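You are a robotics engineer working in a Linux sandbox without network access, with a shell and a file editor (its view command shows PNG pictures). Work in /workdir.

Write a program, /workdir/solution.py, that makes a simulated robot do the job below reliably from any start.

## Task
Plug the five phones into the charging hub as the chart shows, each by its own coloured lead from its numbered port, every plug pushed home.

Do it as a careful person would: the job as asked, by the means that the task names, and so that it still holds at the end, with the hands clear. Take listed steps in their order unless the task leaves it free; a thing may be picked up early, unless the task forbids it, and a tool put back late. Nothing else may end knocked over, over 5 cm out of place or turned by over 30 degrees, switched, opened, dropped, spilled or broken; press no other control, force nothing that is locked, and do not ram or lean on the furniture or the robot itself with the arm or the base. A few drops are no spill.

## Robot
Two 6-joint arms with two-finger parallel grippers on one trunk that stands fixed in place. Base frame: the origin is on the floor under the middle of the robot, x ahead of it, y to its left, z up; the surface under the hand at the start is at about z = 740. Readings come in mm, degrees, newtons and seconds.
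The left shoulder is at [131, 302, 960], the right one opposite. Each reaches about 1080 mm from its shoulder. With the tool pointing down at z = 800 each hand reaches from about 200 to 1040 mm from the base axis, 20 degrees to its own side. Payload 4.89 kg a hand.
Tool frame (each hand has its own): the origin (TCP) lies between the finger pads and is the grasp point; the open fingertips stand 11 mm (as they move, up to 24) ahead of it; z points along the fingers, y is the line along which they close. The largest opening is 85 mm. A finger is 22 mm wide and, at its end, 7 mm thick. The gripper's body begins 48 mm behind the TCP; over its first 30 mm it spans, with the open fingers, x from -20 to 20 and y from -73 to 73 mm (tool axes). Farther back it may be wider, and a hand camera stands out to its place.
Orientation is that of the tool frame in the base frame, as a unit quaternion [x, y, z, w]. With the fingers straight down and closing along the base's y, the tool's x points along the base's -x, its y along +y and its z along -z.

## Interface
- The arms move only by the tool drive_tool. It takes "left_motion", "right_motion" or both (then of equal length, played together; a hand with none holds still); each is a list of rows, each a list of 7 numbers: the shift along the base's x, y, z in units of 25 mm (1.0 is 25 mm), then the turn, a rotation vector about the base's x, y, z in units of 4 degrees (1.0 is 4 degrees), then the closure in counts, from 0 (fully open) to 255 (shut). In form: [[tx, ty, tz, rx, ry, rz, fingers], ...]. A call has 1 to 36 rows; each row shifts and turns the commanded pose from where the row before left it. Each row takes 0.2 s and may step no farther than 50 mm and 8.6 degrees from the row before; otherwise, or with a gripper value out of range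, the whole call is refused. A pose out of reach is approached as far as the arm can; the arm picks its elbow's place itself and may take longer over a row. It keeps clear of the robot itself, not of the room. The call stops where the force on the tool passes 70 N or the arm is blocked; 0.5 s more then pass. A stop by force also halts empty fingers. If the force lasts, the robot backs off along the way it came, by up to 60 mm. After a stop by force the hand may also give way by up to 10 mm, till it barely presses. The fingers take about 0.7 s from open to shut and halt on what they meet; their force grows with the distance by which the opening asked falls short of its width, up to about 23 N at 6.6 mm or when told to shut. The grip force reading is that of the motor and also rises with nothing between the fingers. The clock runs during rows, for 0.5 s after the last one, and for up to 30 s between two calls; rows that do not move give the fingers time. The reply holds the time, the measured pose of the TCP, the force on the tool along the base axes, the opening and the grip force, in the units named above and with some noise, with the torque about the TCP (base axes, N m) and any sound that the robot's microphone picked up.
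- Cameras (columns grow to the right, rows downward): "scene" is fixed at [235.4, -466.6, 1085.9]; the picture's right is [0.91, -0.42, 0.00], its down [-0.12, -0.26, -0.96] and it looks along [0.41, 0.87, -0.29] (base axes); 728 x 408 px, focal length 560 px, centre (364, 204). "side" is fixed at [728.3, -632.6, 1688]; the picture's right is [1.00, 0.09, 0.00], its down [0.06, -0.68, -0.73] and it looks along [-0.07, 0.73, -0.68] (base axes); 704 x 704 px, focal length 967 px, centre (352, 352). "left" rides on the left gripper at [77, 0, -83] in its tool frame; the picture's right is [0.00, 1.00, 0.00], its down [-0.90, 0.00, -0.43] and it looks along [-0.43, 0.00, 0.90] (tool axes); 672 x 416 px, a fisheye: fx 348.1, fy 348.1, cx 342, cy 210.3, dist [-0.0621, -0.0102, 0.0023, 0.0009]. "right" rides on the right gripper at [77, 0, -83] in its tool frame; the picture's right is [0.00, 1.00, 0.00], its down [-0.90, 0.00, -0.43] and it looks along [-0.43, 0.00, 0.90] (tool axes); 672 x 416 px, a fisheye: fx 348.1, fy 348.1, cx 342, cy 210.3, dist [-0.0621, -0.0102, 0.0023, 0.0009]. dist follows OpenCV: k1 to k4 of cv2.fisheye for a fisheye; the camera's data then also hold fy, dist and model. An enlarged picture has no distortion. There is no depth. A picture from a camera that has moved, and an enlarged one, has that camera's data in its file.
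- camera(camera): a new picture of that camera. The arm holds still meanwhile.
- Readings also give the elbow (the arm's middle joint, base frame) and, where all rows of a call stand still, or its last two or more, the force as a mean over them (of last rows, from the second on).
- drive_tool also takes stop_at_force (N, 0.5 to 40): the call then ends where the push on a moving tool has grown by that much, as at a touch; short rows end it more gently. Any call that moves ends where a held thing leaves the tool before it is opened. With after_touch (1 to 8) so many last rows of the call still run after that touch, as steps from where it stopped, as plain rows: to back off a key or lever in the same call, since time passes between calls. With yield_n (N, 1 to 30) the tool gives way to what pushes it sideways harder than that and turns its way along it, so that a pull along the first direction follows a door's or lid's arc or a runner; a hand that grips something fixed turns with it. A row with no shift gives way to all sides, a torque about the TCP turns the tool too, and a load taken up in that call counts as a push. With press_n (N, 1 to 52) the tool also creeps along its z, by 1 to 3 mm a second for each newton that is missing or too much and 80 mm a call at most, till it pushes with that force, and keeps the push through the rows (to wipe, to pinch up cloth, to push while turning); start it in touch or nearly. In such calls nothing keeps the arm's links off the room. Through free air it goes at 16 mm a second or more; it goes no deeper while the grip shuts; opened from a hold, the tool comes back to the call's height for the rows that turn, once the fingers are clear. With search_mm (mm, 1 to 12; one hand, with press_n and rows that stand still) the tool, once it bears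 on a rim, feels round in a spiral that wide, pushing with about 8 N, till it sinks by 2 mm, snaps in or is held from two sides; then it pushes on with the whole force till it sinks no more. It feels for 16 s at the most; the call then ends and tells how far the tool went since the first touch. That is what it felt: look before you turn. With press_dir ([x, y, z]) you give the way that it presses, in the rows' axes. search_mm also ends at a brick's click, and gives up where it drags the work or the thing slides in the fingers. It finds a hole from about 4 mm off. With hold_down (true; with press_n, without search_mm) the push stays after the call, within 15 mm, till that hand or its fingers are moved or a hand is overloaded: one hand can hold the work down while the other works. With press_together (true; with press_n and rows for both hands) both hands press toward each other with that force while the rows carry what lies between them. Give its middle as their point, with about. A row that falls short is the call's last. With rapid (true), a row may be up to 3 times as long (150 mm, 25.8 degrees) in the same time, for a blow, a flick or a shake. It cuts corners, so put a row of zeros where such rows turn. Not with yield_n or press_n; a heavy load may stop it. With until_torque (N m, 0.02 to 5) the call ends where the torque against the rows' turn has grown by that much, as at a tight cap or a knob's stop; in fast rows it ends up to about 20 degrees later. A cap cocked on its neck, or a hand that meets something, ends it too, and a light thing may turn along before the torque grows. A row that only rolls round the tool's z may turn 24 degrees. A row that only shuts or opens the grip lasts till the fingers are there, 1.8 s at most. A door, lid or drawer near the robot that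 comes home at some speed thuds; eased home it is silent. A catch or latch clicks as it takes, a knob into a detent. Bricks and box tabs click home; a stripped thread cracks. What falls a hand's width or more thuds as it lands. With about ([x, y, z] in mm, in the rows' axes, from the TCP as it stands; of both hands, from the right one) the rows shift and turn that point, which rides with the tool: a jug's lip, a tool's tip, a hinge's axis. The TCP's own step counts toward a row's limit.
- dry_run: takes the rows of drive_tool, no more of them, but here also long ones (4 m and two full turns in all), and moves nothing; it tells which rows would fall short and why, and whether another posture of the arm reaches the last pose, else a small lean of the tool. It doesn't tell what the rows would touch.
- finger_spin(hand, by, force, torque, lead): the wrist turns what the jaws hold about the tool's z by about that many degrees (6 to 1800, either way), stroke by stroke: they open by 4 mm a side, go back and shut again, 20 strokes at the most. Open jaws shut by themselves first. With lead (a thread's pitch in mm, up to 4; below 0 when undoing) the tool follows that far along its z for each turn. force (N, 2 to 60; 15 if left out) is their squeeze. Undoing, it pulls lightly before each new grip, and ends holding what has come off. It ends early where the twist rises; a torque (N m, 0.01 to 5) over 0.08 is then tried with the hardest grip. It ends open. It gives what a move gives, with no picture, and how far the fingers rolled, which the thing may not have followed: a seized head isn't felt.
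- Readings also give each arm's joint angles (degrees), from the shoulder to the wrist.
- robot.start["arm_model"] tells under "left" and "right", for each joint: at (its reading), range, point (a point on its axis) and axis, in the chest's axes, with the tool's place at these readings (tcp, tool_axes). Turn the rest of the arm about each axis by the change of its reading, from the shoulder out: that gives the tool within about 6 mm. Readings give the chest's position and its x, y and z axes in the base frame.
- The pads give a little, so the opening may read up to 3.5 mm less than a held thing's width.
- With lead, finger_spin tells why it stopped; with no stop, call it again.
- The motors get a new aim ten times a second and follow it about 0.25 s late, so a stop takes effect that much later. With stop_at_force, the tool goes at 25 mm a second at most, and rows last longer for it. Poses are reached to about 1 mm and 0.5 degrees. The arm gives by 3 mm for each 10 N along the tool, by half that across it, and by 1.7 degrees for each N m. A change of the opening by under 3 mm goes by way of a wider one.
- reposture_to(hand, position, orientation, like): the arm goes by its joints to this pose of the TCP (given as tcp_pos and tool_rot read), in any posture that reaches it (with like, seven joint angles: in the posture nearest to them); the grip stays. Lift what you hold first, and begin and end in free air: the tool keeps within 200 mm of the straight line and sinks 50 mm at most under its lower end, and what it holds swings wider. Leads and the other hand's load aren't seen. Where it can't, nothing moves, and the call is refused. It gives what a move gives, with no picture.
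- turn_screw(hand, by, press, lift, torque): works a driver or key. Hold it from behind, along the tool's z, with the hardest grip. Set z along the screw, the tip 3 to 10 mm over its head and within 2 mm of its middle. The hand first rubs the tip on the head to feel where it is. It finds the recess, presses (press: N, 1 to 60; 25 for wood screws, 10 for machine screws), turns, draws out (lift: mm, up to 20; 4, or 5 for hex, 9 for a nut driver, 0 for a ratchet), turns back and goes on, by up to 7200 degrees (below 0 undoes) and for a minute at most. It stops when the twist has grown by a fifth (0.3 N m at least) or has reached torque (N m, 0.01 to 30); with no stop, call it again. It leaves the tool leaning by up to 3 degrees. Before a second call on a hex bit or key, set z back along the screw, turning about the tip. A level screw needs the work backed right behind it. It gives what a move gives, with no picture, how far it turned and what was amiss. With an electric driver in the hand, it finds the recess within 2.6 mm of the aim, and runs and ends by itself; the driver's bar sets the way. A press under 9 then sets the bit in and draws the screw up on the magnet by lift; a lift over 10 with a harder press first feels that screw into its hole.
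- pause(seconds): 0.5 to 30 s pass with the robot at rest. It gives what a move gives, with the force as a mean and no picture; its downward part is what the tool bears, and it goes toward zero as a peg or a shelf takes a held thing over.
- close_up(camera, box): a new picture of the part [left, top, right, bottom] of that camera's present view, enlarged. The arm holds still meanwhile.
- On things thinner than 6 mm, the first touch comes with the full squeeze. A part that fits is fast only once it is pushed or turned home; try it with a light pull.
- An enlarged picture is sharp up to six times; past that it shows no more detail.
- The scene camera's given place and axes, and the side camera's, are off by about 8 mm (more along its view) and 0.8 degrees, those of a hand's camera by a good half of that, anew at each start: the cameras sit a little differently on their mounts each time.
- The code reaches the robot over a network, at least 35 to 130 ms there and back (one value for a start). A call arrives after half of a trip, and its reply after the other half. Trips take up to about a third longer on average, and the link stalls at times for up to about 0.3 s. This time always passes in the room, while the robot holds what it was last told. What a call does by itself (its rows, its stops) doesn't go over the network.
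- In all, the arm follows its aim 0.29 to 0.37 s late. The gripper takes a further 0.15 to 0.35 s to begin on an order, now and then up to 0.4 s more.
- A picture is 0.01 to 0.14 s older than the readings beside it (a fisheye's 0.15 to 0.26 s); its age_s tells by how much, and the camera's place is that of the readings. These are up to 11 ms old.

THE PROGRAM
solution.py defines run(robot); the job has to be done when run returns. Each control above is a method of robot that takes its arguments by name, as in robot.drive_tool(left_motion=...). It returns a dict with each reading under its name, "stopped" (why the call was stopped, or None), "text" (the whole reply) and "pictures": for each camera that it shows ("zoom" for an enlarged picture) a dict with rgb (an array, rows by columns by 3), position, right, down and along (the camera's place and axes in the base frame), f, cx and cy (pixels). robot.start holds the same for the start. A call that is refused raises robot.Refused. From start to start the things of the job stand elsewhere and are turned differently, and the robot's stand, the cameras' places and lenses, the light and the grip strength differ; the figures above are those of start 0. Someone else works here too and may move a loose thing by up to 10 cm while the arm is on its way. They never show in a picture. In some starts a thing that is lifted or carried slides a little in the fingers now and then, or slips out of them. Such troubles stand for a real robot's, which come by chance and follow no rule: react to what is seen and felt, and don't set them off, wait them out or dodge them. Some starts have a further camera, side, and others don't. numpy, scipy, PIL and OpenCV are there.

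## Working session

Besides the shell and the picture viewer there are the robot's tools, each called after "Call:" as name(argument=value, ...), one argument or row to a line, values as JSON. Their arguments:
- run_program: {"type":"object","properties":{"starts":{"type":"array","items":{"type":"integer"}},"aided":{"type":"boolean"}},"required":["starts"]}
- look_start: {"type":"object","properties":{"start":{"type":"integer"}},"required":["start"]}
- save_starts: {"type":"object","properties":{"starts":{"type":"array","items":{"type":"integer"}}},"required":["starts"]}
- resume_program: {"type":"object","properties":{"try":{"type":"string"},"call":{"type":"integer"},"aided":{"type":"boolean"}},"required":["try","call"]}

Start 0 reads:
time_s: 0.0
left_tcp_pos: [438.8, 491.2, 1088.0]
left_tool_rot: [0.0, 1.0, 0.0, 0.0]
left_wrist_force: [0.1, 0.3, 0.7]
left_torque: [0.03, 0.0, 0.0]
left_width: 85.2
left_grasp_force: 0.0
left_joint angles: [-31.0, -17.6, 0.0, 112.7, 95.1, 90.0, -31.0]
left_elbow: [-48.7, 354.3, 1365.5]
right_tcp_pos: [560.2, 16.1, 1031.2]
right_tool_rot: [0.0, 1.0, 0.0, 0.001]
right_wrist_force: [0.5, 0.5, 1.1]
right_torque: [-0.02, -0.02, -0.02]
right_width: 85.3
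right_grasp_force: 0.0
right_joint angles: [29.4, 23.0, 0.0, 78.5, 101.6, 90.0, 29.4]
right_elbow: [200.0, -332.7, 1352.5]
chest position: [-0.1, -0.1, 959.9]
chest axes: [[1.0, 0.0, 0.0], [0.0, 1.0, 0.0], [0.0, 0.0, 1.0]]
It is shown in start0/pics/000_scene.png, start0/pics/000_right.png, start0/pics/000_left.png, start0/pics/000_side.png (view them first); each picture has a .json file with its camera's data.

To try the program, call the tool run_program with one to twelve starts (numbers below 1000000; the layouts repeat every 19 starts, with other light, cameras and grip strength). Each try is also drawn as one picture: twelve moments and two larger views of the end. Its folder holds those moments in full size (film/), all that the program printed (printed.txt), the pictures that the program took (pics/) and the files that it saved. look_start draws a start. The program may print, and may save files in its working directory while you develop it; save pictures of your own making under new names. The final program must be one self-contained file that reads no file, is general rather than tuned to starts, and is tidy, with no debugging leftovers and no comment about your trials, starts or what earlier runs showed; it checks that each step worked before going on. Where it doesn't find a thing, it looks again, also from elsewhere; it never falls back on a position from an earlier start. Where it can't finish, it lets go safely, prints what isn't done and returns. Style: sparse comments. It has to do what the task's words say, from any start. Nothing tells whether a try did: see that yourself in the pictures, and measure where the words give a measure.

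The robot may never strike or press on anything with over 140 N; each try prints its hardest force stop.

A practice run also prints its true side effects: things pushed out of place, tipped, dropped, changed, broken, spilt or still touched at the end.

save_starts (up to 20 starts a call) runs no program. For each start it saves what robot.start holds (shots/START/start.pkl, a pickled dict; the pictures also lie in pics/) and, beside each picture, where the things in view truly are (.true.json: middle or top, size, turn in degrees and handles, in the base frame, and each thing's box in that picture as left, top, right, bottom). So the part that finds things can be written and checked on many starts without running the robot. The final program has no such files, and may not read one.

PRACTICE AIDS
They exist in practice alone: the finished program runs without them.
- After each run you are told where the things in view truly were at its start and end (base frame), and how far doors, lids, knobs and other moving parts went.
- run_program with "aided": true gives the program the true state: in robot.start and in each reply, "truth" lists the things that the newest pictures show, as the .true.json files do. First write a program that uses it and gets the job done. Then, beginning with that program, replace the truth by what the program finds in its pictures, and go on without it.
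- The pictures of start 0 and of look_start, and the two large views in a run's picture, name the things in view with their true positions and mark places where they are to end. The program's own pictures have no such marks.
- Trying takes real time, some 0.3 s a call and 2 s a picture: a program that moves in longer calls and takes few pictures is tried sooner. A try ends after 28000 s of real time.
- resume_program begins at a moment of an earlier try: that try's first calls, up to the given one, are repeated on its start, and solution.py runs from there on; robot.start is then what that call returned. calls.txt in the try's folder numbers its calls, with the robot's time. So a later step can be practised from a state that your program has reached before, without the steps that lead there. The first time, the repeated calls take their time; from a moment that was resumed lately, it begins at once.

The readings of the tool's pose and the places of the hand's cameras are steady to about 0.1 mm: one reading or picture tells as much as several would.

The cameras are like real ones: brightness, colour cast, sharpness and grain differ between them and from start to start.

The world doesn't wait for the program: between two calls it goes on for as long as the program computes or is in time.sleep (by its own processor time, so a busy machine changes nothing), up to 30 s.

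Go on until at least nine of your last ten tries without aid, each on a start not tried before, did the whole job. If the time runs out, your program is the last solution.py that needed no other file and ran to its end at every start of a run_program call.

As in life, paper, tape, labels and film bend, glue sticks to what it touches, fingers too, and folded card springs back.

```bash
cd /workdir; ls -laR . | head -50; nproc; free -g; python3 -c "import cv2, numpy, scipy; print(cv2.__version__, numpy.__version__, scipy.__version__)"; for f in start0/pics/*.json; do echo $f; cat $f; echo; done
```

```text
.:
total 16
drwxr-xr-x  4 agent agent 4096 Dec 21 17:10 .
drwxr-xr-x 22 root  root  4096 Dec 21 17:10 ..
drwxr-xr-x  2 agent agent 4096 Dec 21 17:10 pics
drwxr-xr-x  3 agent agent 4096 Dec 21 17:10 start0

./pics:
total 8
drwxr-xr-x 2 agent agent 4096 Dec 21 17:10 .
drwxr-xr-x 4 agent agent 4096 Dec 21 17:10 ..

./start0:
total 12
drwxr-xr-x 3 agent agent 4096 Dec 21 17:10 .
drwxr-xr-x 4 agent agent 4096 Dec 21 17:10 ..
drwxr-xr-x 2 agent agent 4096 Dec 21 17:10 pics

./start0/pics:
total 1748
drwxr-xr-x 2 agent agent   4096 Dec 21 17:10 .
drwxr-xr-x 3 agent agent   4096 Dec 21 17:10 ..
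-rw-r--r-- 1 agent agent    269 Jan  1  1970 000_left.json
-rw-r--r-- 1 agent agent 353700 Jan  1  1970 000_left.png
-rw-r--r-- 1 agent agent    268 Jan  1  1970 000_right.json
-rw-r--r-- 1 agent agent 370058 Jan  1  1970 000_right.png
-rw-r--r-- 1 agent agent    195 Jan  1  1970 000_scene.json
-rw-r--r-- 1 agent agent 424689 Jan  1  1970 000_scene.png
-rw-r--r-- 1 agent agent    194 Jan  1  1970 000_side.json
-rw-r--r-- 1 agent agent 609950 Jan  1  1970 000_side.png
2
               total        used        free      shared  buff/cache   available
Mem:               3           0           3           0           0           3
Swap:              0           0           0
4.12.0 2.3.5 1.16.1
start0/pics/000_left.json
{"position": [362.0, 490.8, 1170.8], "right": [-0.0004, 1.0, 0.0012], "down": [0.9025, -0.0002, 0.4308], "along": [0.4308, 0.0012, -0.9025], "f": 348.1, "cx": 342.0, "cy": 210.3, "fy": 348.1, "dist": [-0.0621, -0.0102, 0.0023, 0.0009], "model": "fisheye", "age_s": 0.2}
start0/pics/000_right.json
{"position": [483.3, 16.0, 1114.1], "right": [-0.0005, 1.0, 0.0016], "down": [0.902, -0.0003, 0.4316], "along": [0.4316, 0.0016, -0.902], "f": 348.1, "cx": 342.0, "cy": 210.3, "fy": 348.1, "dist": [-0.0621, -0.0102, 0.0023, 0.0009], "model": "fisheye", "age_s": 0.185}
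start0/pics/000_scene.json
{"position": [235.4, -466.6, 1085.9], "right": [0.9055, -0.4244, 0.0], "down": [-0.1241, -0.2647, -0.9563], "along": [0.4059, 0.8659, -0.2924], "f": 560.5, "cx": 364.0, "cy": 204.0, "age_s": 0.1}
start0/pics/000_side.json
{"position": [728.3, -632.6, 1688.0], "right": [0.9958, 0.0915, 0.0], "down": [0.0624, -0.679, -0.7314], "along": [-0.067, 0.7284, -0.6819], "f": 967.1, "cx": 352.0, "cy": 352.0, "age_s": 0.104}
```

View /workdir/start0/pics/000_scene.png

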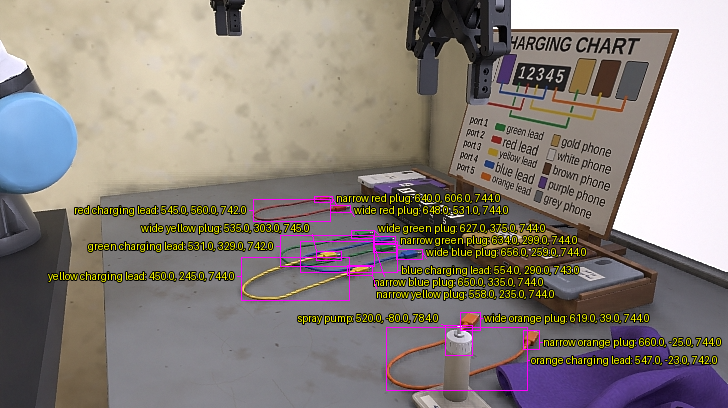

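View /workdir/start0/pics/000_side.png

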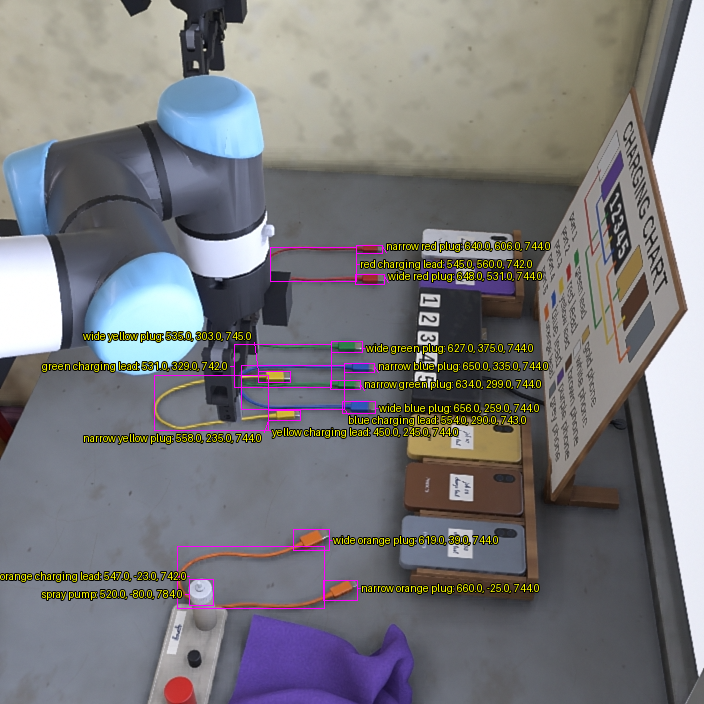

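View /workdir/start0/pics/000_right.png

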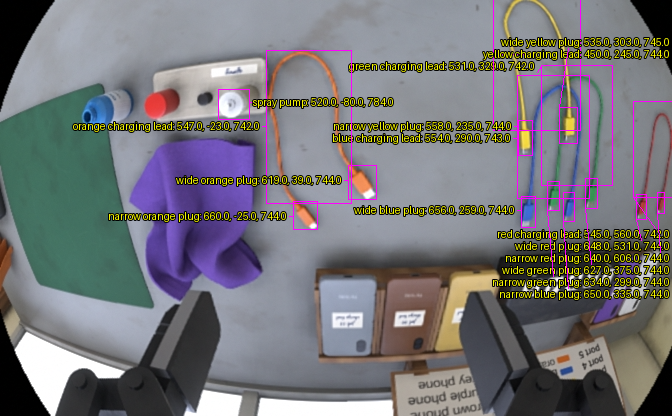

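View /workdir/start0/pics/000_left.png

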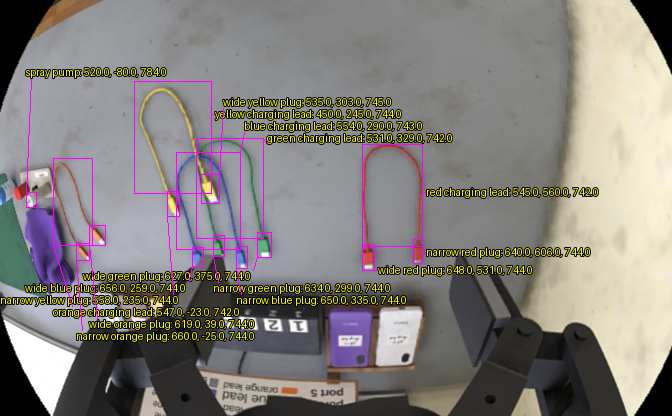

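Call:
save_starts(
  starts=[0,1,2,3,4,5,6,7,8,9,10,11,12,13,14,15,16,17,18],
)

```text
shots/0: start.pkl, pics/000_scene.true.json, pics/000_right.true.json, pics/000_left.true.json, pics/000_side.true.json
shots/1: start.pkl, pics/000_scene.true.json, pics/000_right.true.json, pics/000_left.true.json, pics/000_side.true.json
shots/2: start.pkl, pics/000_scene.true.json, pics/000_right.true.json, pics/000_left.true.json, pics/000_side.true.json
shots/3: start.pkl, pics/000_scene.true.json, pics/000_right.true.json, pics/000_left.true.json, pics/000_side.true.json
shots/4: start.pkl, pics/000_scene.true.json, pics/000_right.true.json, pics/000_left.true.json, pics/000_side.true.json
shots/5: start.pkl, pics/000_scene.true.json, pics/000_right.true.json, pics/000_left.true.json, pics/000_side.true.json
shots/6: start.pkl, pics/000_scene.true.json, pics/000_right.true.json, pics/000_left.true.json, pics/000_side.true.json
shots/7: start.pkl, pics/000_scene.true.json, pics/000_right.true.json, pics/000_left.true.json, pics/000_side.true.json
shots/8: start.pkl, pics/000_scene.true.json, pics/000_right.true.json, pics/000_left.true.json, pics/000_side.true.json
shots/9: start.pkl, pics/000_scene.true.json, pics/000_right.true.json, pics/000_left.true.json, pics/000_side.true.json
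shots/10: start.pkl, pics/000_scene.true.json, pics/000_right.true.json, pics/000_left.true.json, pics/000_side.true.json
shots/11: start.pkl, pics/000_scene.true.json, pics/000_right.true.json, pics/000_left.true.json, pics/000_side.true.json
shots/12: start.pkl, pics/000_scene.true.json, pics/000_right.true.json, pics/000_left.true.json, pics/000_side.true.json
shots/13: start.pkl, pics/000_scene.true.json, pics/000_right.true.json, pics/000_left.true.json, pics/000_side.true.json
shots/14: start.pkl, pics/000_scene.true.json, pics/000_right.true.json, pics/000_left.true.json, pics/000_side.true.json
shots/15: start.pkl, pics/000_scene.true.json, pics/000_right.true.json, pics/000_left.true.json, pics/000_side.true.json
shots/16: start.pkl, pics/000_scene.true.json, pics/000_right.true.json, pics/000_left.true.json, pics/000_side.true.json
shots/17: start.pkl, pics/000_scene.true.json, pics/000_right.true.json, pics/000_left.true.json, pics/000_side.true.json
shots/18: start.pkl, pics/000_scene.true.json, pics/000_right.true.json, pics/000_left.true.json, pics/000_side.true.json
```

```bash
cd /workdir; ls shots/0 shots/0/pics; python3 -c "
import pickle,json
s=pickle.load(open('shots/0/start.pkl','rb'))
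for k,v in s.items():
    if k=='pictures':
        for c,p in v.items(): print(c,{a:(b.shape if a=='rgb' else b) for a,b in p.items()})
    else: print(k,v)
"; cat shots/0/pics/000_side.true.json; pip list 2>/dev/null
```

```text
shots/0:
pics
start.pkl

shots/0/pics:
000_left.json
000_left.png
000_left.true.json
000_right.json
000_right.png
000_right.true.json
000_scene.json
000_scene.png
000_scene.true.json
000_side.json
000_side.png
000_side.true.json
stopped None
text time_s: 0.0
left_tcp_pos: [438.8, 491.2, 1088.0]
left_tool_rot: [0.0, 1.0, 0.0, 0.0]
left_wrist_force: [0.1, 0.3, 0.7]
left_torque: [0.03, 0.0, 0.0]
left_width: 85.2
left_grasp_force: 0.0
left_joint angles: [-31.0, -17.6, 0.0, 112.7, 95.1, 90.0, -31.0]
left_elbow: [-48.7, 354.3, 1365.5]
right_tcp_pos: [560.2, 16.1, 1031.2]
right_tool_rot: [0.0, 1.0, 0.0, 0.001]
right_wrist_force: [0.5, 0.5, 1.1]
right_torque: [-0.02, -0.02, -0.02]
right_width: 85.3
right_grasp_force: 0.0
right_joint angles: [29.4, 23.0, 0.0, 78.5, 101.6, 90.0, 29.4]
right_elbow: [200.0, -332.7, 1352.5]
chest position: [-0.1, -0.1, 959.9]
chest axes: [[1.0, 0.0, 0.0], [0.0, 1.0, 0.0], [0.0, 0.0, 1.0]]
time_s 0.0
left_tcp_pos [438.8, 491.2, 1088.0]
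left_tool_rot [0.0, 1.0, 0.0, 0.0]
left_wrist_force [0.1, 0.3, 0.7]
left_torque [0.03, 0.0, 0.0]
left_width 85.2
left_grasp_force 0.0
left_joint angles [-31.0, -17.6, 0.0, 112.7, 95.1, 90.0, -31.0]
left_elbow [-48.7, 354.3, 1365.5]
right_tcp_pos [560.2, 16.1, 1031.2]
right_tool_rot [0.0, 1.0, 0.0, 0.001]
right_wrist_force [0.5, 0.5, 1.1]
right_torque [-0.02, -0.02, -0.02]
right_width 85.3
right_grasp_force 0.0
right_joint angles [29.4, 23.0, 0.0, 78.5, 101.6, 90.0, 29.4]
right_elbow [200.0, -332.7, 1352.5]
chest position [-0.1, -0.1, 959.9]
chest axes [[1.0, 0.0, 0.0], [0.0, 1.0, 0.0], [0.0, 0.0, 1.0]]
scene {'position': array([ 235.4, -466.6, 1085.9]), 'right': array([ 0.9055, -0.4244,  0.    ]), 'down': array([-0.1241, -0.2647, -0.9563]), 'along': array([ 0.4059,  0.8659, -0.2924]), 'f': 560.5, 'cx': 364.0, 'cy': 204.0, 'age_s': 0.1, 'rgb': (408, 728, 3)}
right {'position': array([ 483.3,   16. , 1114.1]), 'right': array([-5.0e-04,  1.0e+00,  1.6e-03]), 'down': array([ 9.020e-01, -3.000e-04,  4.316e-01]), 'along': array([ 0.4316,  0.0016, -0.902 ]), 'f': 348.1, 'cx': 342.0, 'cy': 210.3, 'fy': 348.1, 'dist': array([-0.0621, -0.0102,  0.0023,  0.0009]), 'model': 'fisheye', 'age_s': 0.185, 'rgb': (416, 672, 3)}
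left {'position': array([ 362. ,  490.8, 1170.8]), 'right': array([-4.0e-04,  1.0e+00,  1.2e-03]), 'down': array([ 9.025e-01, -2.000e-04,  4.308e-01]), 'along': array([ 0.4308,  0.0012, -0.9025]), 'f': 348.1, 'cx': 342.0, 'cy': 210.3, 'fy': 348.1, 'dist': array([-0.0621, -0.0102,  0.0023,  0.0009]), 'model': 'fisheye', 'age_s': 0.2, 'rgb': (416, 672, 3)}
side {'position': array([ 728.3, -632.6, 1688. ]), 'right': array([0.9958, 0.0915, 0.    ]), 'down': array([ 0.0624, -0.679 , -0.7314]), 'along': array([-0.067 ,  0.7284, -0.6819]), 'f': 967.1, 'cx': 352.0, 'cy': 352.0, 'age_s': 0.104, 'rgb': (704, 704, 3)}
arm_model {'left': {'at': [-30.99, -17.63, 0.0, 112.73, 95.1, 90.0, -30.99], 'range': [[-170.0, 170.0], [-95.0, 112.0], [0.0, 0.0], [2.0, 164.0], [-66.0, 273.0], [-170.0, 170.0], [-175.0, 175.0]], 'point': [[60.0, 420.0, 0.0], [131.0, 301.7, 0.0], [131.0, 301.7, 0.0], [-46.7, 347.7, 405.0], [288.0, 548.7, 370.2], [353.4, 439.9, 370.2], [439.1, 491.3, 270.2]], 'axis': [[0.0, 0.0, -1.0], [-0.5148, 0.8573, 0.0], [0.0, 0.0, 0.0], [-0.5148, 0.8573, 0.0], [0.5148, -0.8573, 0.0], [0.8573, 0.5148, 0.0], [0.0, 0.0001, 1.0]], 'slides': [False, False, False, False, False, False, False], 'tcp': [439.1, 491.3, 128.1], 'tool_axes': [[-1.0, 0.0, 0.0], [0.0, 1.0, -0.0001], [0.0, -0.0001, -1.0]]}, 'right': {'at': [29.45, 22.97, 0.0, 78.52, 101.55, 90.01, 29.43], 'range': [[-170.0, 170.0], [-95.0, 112.0], [0.0, 0.0], [2.0, 164.0], [-66.0, 273.0], [-170.0, 170.0], [-175.0, 175.0]], 'point': [[60.0, -420.0, 0.0], [-7.8, -299.8, 0.0], [-7.8, -299.8, 0.0], [201.0, -332.4, 391.3], [535.5, -143.5, 313.2], [473.1, -32.9, 313.2], [560.3, 16.3, 213.4]], 'axis': [[0.0, 0.0, 1.0], [-0.4916, 0.8708, 0.0], [0.0, 0.0, 0.0], [-0.4916, 0.8708, 0.0], [0.4916, -0.8708, 0.0], [-0.8708, -0.4916, -0.0011],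 [0.0011, 0.0003, -1.0]], 'slides': [False, False, False, False, False, False, False], 'tcp': [560.4, 16.3, 71.3], 'tool_axes': [[-1.0, -0.0003, -0.0011], [-0.0003, 1.0, 0.0003], [0.0011, 0.0003, -1.0]]}}
{"time_s": 0.0, "things": [{"name": "red charging lead", "centre": [545.0, 560.0, 742.0], "corners": [[488.0, 577.0, 742.0], [487.0, 531.0, 742.0], [628.0, 529.0, 744.0], [622.0, 605.0, 744.0]], "top_z": 745.0, "box": [270, 247, 356, 281]}, {"name": "wide red plug", "centre": [648.0, 531.0, 744.0], "size": [16.0, 8.0, 44.0], "yaw": -85.0, "tilt": 90, "foot_top_z": [740.0, 748.0], "box": [355, 274, 384, 284]}, {"name": "narrow red plug", "centre": [640.0, 606.0, 744.0], "size": [12.0, 8.0, 42.0], "yaw": -85.0, "tilt": 90, "foot_top_z": [740.0, 748.0], "box": [356, 245, 382, 253]}, {"name": "green charging lead", "centre": [531.0, 329.0, 742.0], "corners": [[479.0, 357.0, 742.0], [478.0, 298.0, 742.0], [615.0, 298.0, 744.0], [607.0, 373.0, 744.0]], "top_z": 745.0, "box": [234, 344, 331, 387]}, {"name": "wide green plug", "centre": [627.0, 375.0, 744.0], "size": [16.0, 8.0, 44.0], "yaw": -86.0, "tilt": 90, "foot_top_z": [740.0, 748.0], "box": [331, 341, 362, 352]}, {"name": "narrow green plug", "centre": [634.0, 299.0, 744.0], "size": [12.0, 8.0, 42.0], "yaw": -86.0, "tilt": 90, "foot_top_z": [740.0, 748.0], "box": [330, 380, 360, 389]}, {"name": "blue charging lead", "centre": [554.0, 290.0, 743.0], "corners": [[494.0, 309.0, 745.0], [505.0, 259.0, 744.0], [636.0, 258.0, 744.0], [631.0, 334.0, 744.0]], "top_z": 745.0, "box": [241, 365, 344, 409]}, {"name": "wide blue plug", "centre": [656.0, 259.0, 744.0], "size": [16.0, 8.0, 44.0], "yaw": -86.0, "tilt": 90, "foot_top_z": [740.0, 748.0], "box": [342, 401, 375, 413]}, {"name": "narrow blue plug", "centre": [650.0, 335.0, 744.0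], "size": [12.0, 8.0, 42.0], "yaw": -86.0, "tilt": 90, "foot_top_z": [740.0, 748.0], "box": [344, 363, 374, 372]}, {"name": "yellow charging lead", "centre": [450.0, 245.0, 744.0], "corners": [[390.0, 254.0, 742.0], [401.0, 208.0, 742.0], [540.0, 231.0, 744.0], [516.0, 299.0, 747.0]], "top_z": 749.0, "box": [154, 375, 268, 430]}, {"name": "wide yellow plug", "centre": [535.0, 303.0, 745.0], "size": [16.0, 8.0, 44.0], "yaw": -78.0, "tilt": 84, "foot_top_z": [739.0, 752.0], "box": [258, 371, 290, 382]}, {"name": "narrow yellow plug", "centre": [558.0, 235.0, 744.0], "size": [12.0, 8.0, 42.0], "yaw": -78.0, "tilt": 90, "foot_top_z": [740.0, 748.0], "box": [268, 410, 300, 420]}, {"name": "orange charging lead", "centre": [547.0, -23.0, 742.0], "corners": [[483.0, -8.0, 742.0], [492.0, -49.0, 742.0], [645.0, -36.0, 744.0], [603.0, 28.0, 744.0]], "top_z": 745.0, "box": [177, 546, 324, 608]}, {"name": "wide orange plug", "centre": [619.0, 39.0, 744.0], "size": [16.0, 8.0, 44.0], "yaw": -56.0, "tilt": 90, "foot_top_z": [740.0, 748.0], "box": [293, 529, 329, 550]}, {"name": "narrow orange plug", "centre": [660.0, -25.0, 744.0], "size": [12.0, 8.0, 42.0], "yaw": -56.0, "tilt": 90, "foot_top_z": [740.0, 748.0], "box": [323, 580, 357, 600]}, {"name": "spray pump", "centre": [520.0, -80.0, 784.0], "size": [24.0, 24.0, 73.0], "yaw": -90.0, "tilt": 0, "foot_top_z": [748.0, 821.0], "box": [189, 579, 213, 605]}]}
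```

```bash
cd /workdir; mkdir -p v; cat > mont.py <<'E'
import sys, numpy as np, cv2
def mont(files, out, cols=2, scale=1.0):
    ims=[cv2.imread(f) if isinstance(f,str) else f for f in files]
    ims=[cv2.resize(i,None,fx=scale,fy=scale,interpolation=cv2.INTER_AREA if scale<1 else cv2.INTER_CUBIC) for i in ims]
    h=max(i.shape[0] for i in ims); w=max(i.shape[1] for i in ims)
    rows=(len(ims)+cols-1)//cols
    M=np.zeros((rows*h,cols*w,3),np.uint8)
    for k,i in enumerate(ims):
        M[k//cols*h:k//cols*h+i.shape[0],k%cols*w:k%cols*w+i.shape[1]]=i
    cv2.imwrite(out,M)
if __name__=='__main__':
    mont(sys.argv[4:],sys.argv[1],int(sys.argv[2]),float(sys.argv[3]))
E
python3 mont.py v/a.png 3 0.8 shots/{0,1,2,3,4,5}/pics/000_side.png
python3 mont.py v/b.png 2 1 shots/{0,1,2,3,4,5}/pics/000_scene.png
python3 -c "
import pickle,json
for i in range(19):
    s=pickle.load(open(f'shots/{i}/start.pkl','rb'))
    print(i,s['left_tcp_pos'],s['right_tcp_pos'],s['chest position'],{c:(p['rgb'].shape[:2],p['f']) for c,p in s['pictures'].items()}, s['pictures']['scene']['position'])
"
```

```text
0 [438.8, 491.2, 1088.0] [560.2, 16.1, 1031.2] [-0.1, -0.1, 959.9] {'scene': ((408, 728), 560.5), 'right': ((416, 672), 348.1), 'left': ((416, 672), 348.1), 'side': ((704, 704), 967.1)} [ 235.4 -466.6 1085.9]
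1 [446.0, 485.9, 1016.8] [555.6, 73.2, 1043.3] [-0.0, -0.2, 959.9] {'scene': ((408, 728), 482.5), 'right': ((416, 672), 348.1), 'left': ((416, 672), 348.1), 'side': ((704, 704), 967.1)} [ 632.8 -386.  1363.9]
2 [423.8, 488.6, 1023.7] [556.9, 64.8, 1034.0] [0.1, 0.1, 960.2] {'scene': ((408, 728), 560.5), 'right': ((416, 672), 348.1), 'left': ((416, 672), 348.1), 'side': ((704, 704), 967.1)} [ 231.7 -421.  1101. ]
3 [402.0, 506.8, 1066.3] [593.0, -43.8, 1000.1] [0.0, 0.1, 959.9] {'scene': ((408, 728), 413.8), 'right': ((416, 672), 348.1), 'left': ((416, 672), 348.1), 'side': ((704, 704), 967.1)} [ 871.3 -219.  1571.1]
4 [390.2, 515.8, 1094.0] [381.6, 70.4, 1106.2] [-0.0, -0.0, 960.1] {'scene': ((408, 728), 560.5), 'right': ((416, 672), 348.1), 'left': ((416, 672), 348.1), 'side': ((704, 704), 645.2)} [ 322.9 -449.8 1077.5]
5 [434.9, 444.4, 1023.5] [557.5, 58.6, 1045.8] [-0.1, 0.2, 960.0] {'scene': ((408, 728), 560.5), 'right': ((416, 672), 348.1), 'left': ((416, 672), 348.1), 'side': ((704, 704), 672.0)} [ 140.5 -376.7 1111.2]
6 [502.5, 524.0, 1032.8] [559.3, 36.6, 1015.4] [0.2, -0.1, 960.1] {'scene': ((408, 728), 560.5), 'right': ((416, 672), 348.1), 'left': ((416, 672), 348.1), 'side': ((704, 704), 674.0)} [ 130.2 -351.7 1099.3]
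7 [539.7, 542.9, 1042.6] [554.4, 83.3, 1013.1] [0.0, -0.0, 959.9] {'scene': ((408, 728), 427.4), 'right': ((416, 672), 348.1), 'left': ((416, 672), 348.1), 'side': ((704, 704), 967.1)} [ 652.2 -144.2 1585.9]
8 [475.6, 533.9, 1049.4] [560.7, 0.5, 1029.7] [0.1, -0.0, 959.9] {'scene': ((408, 728), 560.5), 'right': ((416, 672), 348.1), 'left': ((416, 672), 348.1), 'side': ((704, 704), 778.9)} [ 345.9 -478.6 1072.2]
9 [406.8, 503.0, 1104.7] [559.5, 37.7, 1031.9] [-0.0, -0.0, 960.2] {'scene': ((408, 728), 560.5), 'right': ((416, 672), 348.1), 'left': ((416, 672), 348.1), 'side': ((704, 704), 684.3)} [ 275.5 -454.1 1048.3]
10 [454.6, 575.6, 1012.6] [471.2, 53.4, 1014.6] [0.1, 0.1, 960.0] {'scene': ((408, 728), 549.3), 'right': ((416, 672), 348.1), 'left': ((416, 672), 348.1), 'side': ((704, 704), 967.1)} [ 445.6 -461.7 1053.3]
11 [382.5, 579.7, 1089.6] [466.1, 86.6, 1076.3] [0.0, 0.0, 960.0] {'scene': ((408, 728), 541.5), 'right': ((416, 672), 348.1), 'left': ((416, 672), 348.1), 'side': ((704, 704), 699.2)} [ 417.1 -549.6 1110.7]
12 [423.5, 495.5, 1105.1] [383.2, 62.1, 1107.4] [0.1, -0.1, 959.9] {'scene': ((408, 728), 533.9), 'right': ((416, 672), 348.1), 'left': ((416, 672), 348.1), 'side': ((704, 704), 967.1)} [ 458.  -433.3 1209.7]
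13 [427.0, 570.8, 1039.2] [559.3, 37.3, 1018.1] [-0.1, 0.1, 959.9] {'scene': ((408, 728), 515.9), 'right': ((416, 672), 348.1), 'left': ((416, 672), 348.1), 'side': ((704, 704), 967.1)} [ 553.6 -429.2 1222.6]
14 [477.0, 521.0, 1063.9] [382.7, 65.0, 1104.4] [-0.0, 0.2, 960.1] {'scene': ((408, 728), 560.5), 'right': ((416, 672), 348.1), 'left': ((416, 672), 348.1), 'side': ((704, 704), 599.8)} [ 218.  -589.2 1559.1]
15 [446.8, 630.0, 1047.6] [381.8, 68.7, 1089.0] [-0.3, -0.0, 960.1] {'scene': ((408, 728), 504.2), 'right': ((416, 672), 348.1), 'left': ((416, 672), 348.1), 'side': ((704, 704), 951.9)} [ 382.3 -405.9 1196.9]
16 [470.5, 505.1, 1061.0] [472.1, 46.9, 1089.6] [-0.0, -0.1, 960.1] {'scene': ((408, 728), 548.4), 'right': ((416, 672), 348.1), 'left': ((416, 672), 348.1), 'side': ((704, 704), 742.9)} [ 376.9 -540.9 1074.6]
17 [428.6, 471.1, 1106.0] [473.8, 19.4, 1108.9] [0.1, -0.1, 959.9] {'scene': ((408, 728), 544.0), 'right': ((416, 672), 348.1), 'left': ((416, 672), 348.1), 'side': ((704, 704), 967.1)} [ 153.7 -399.2 1082.8]
18 [440.8, 523.5, 1064.2] [558.8, 47.1, 1041.4] [0.1, -0.0, 959.9] {'scene': ((408, 728), 399.0), 'right': ((416, 672), 348.1), 'left': ((416, 672), 348.1), 'side': ((704, 704), 704.3)} [ 365.5  666.3 1616.6]
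```

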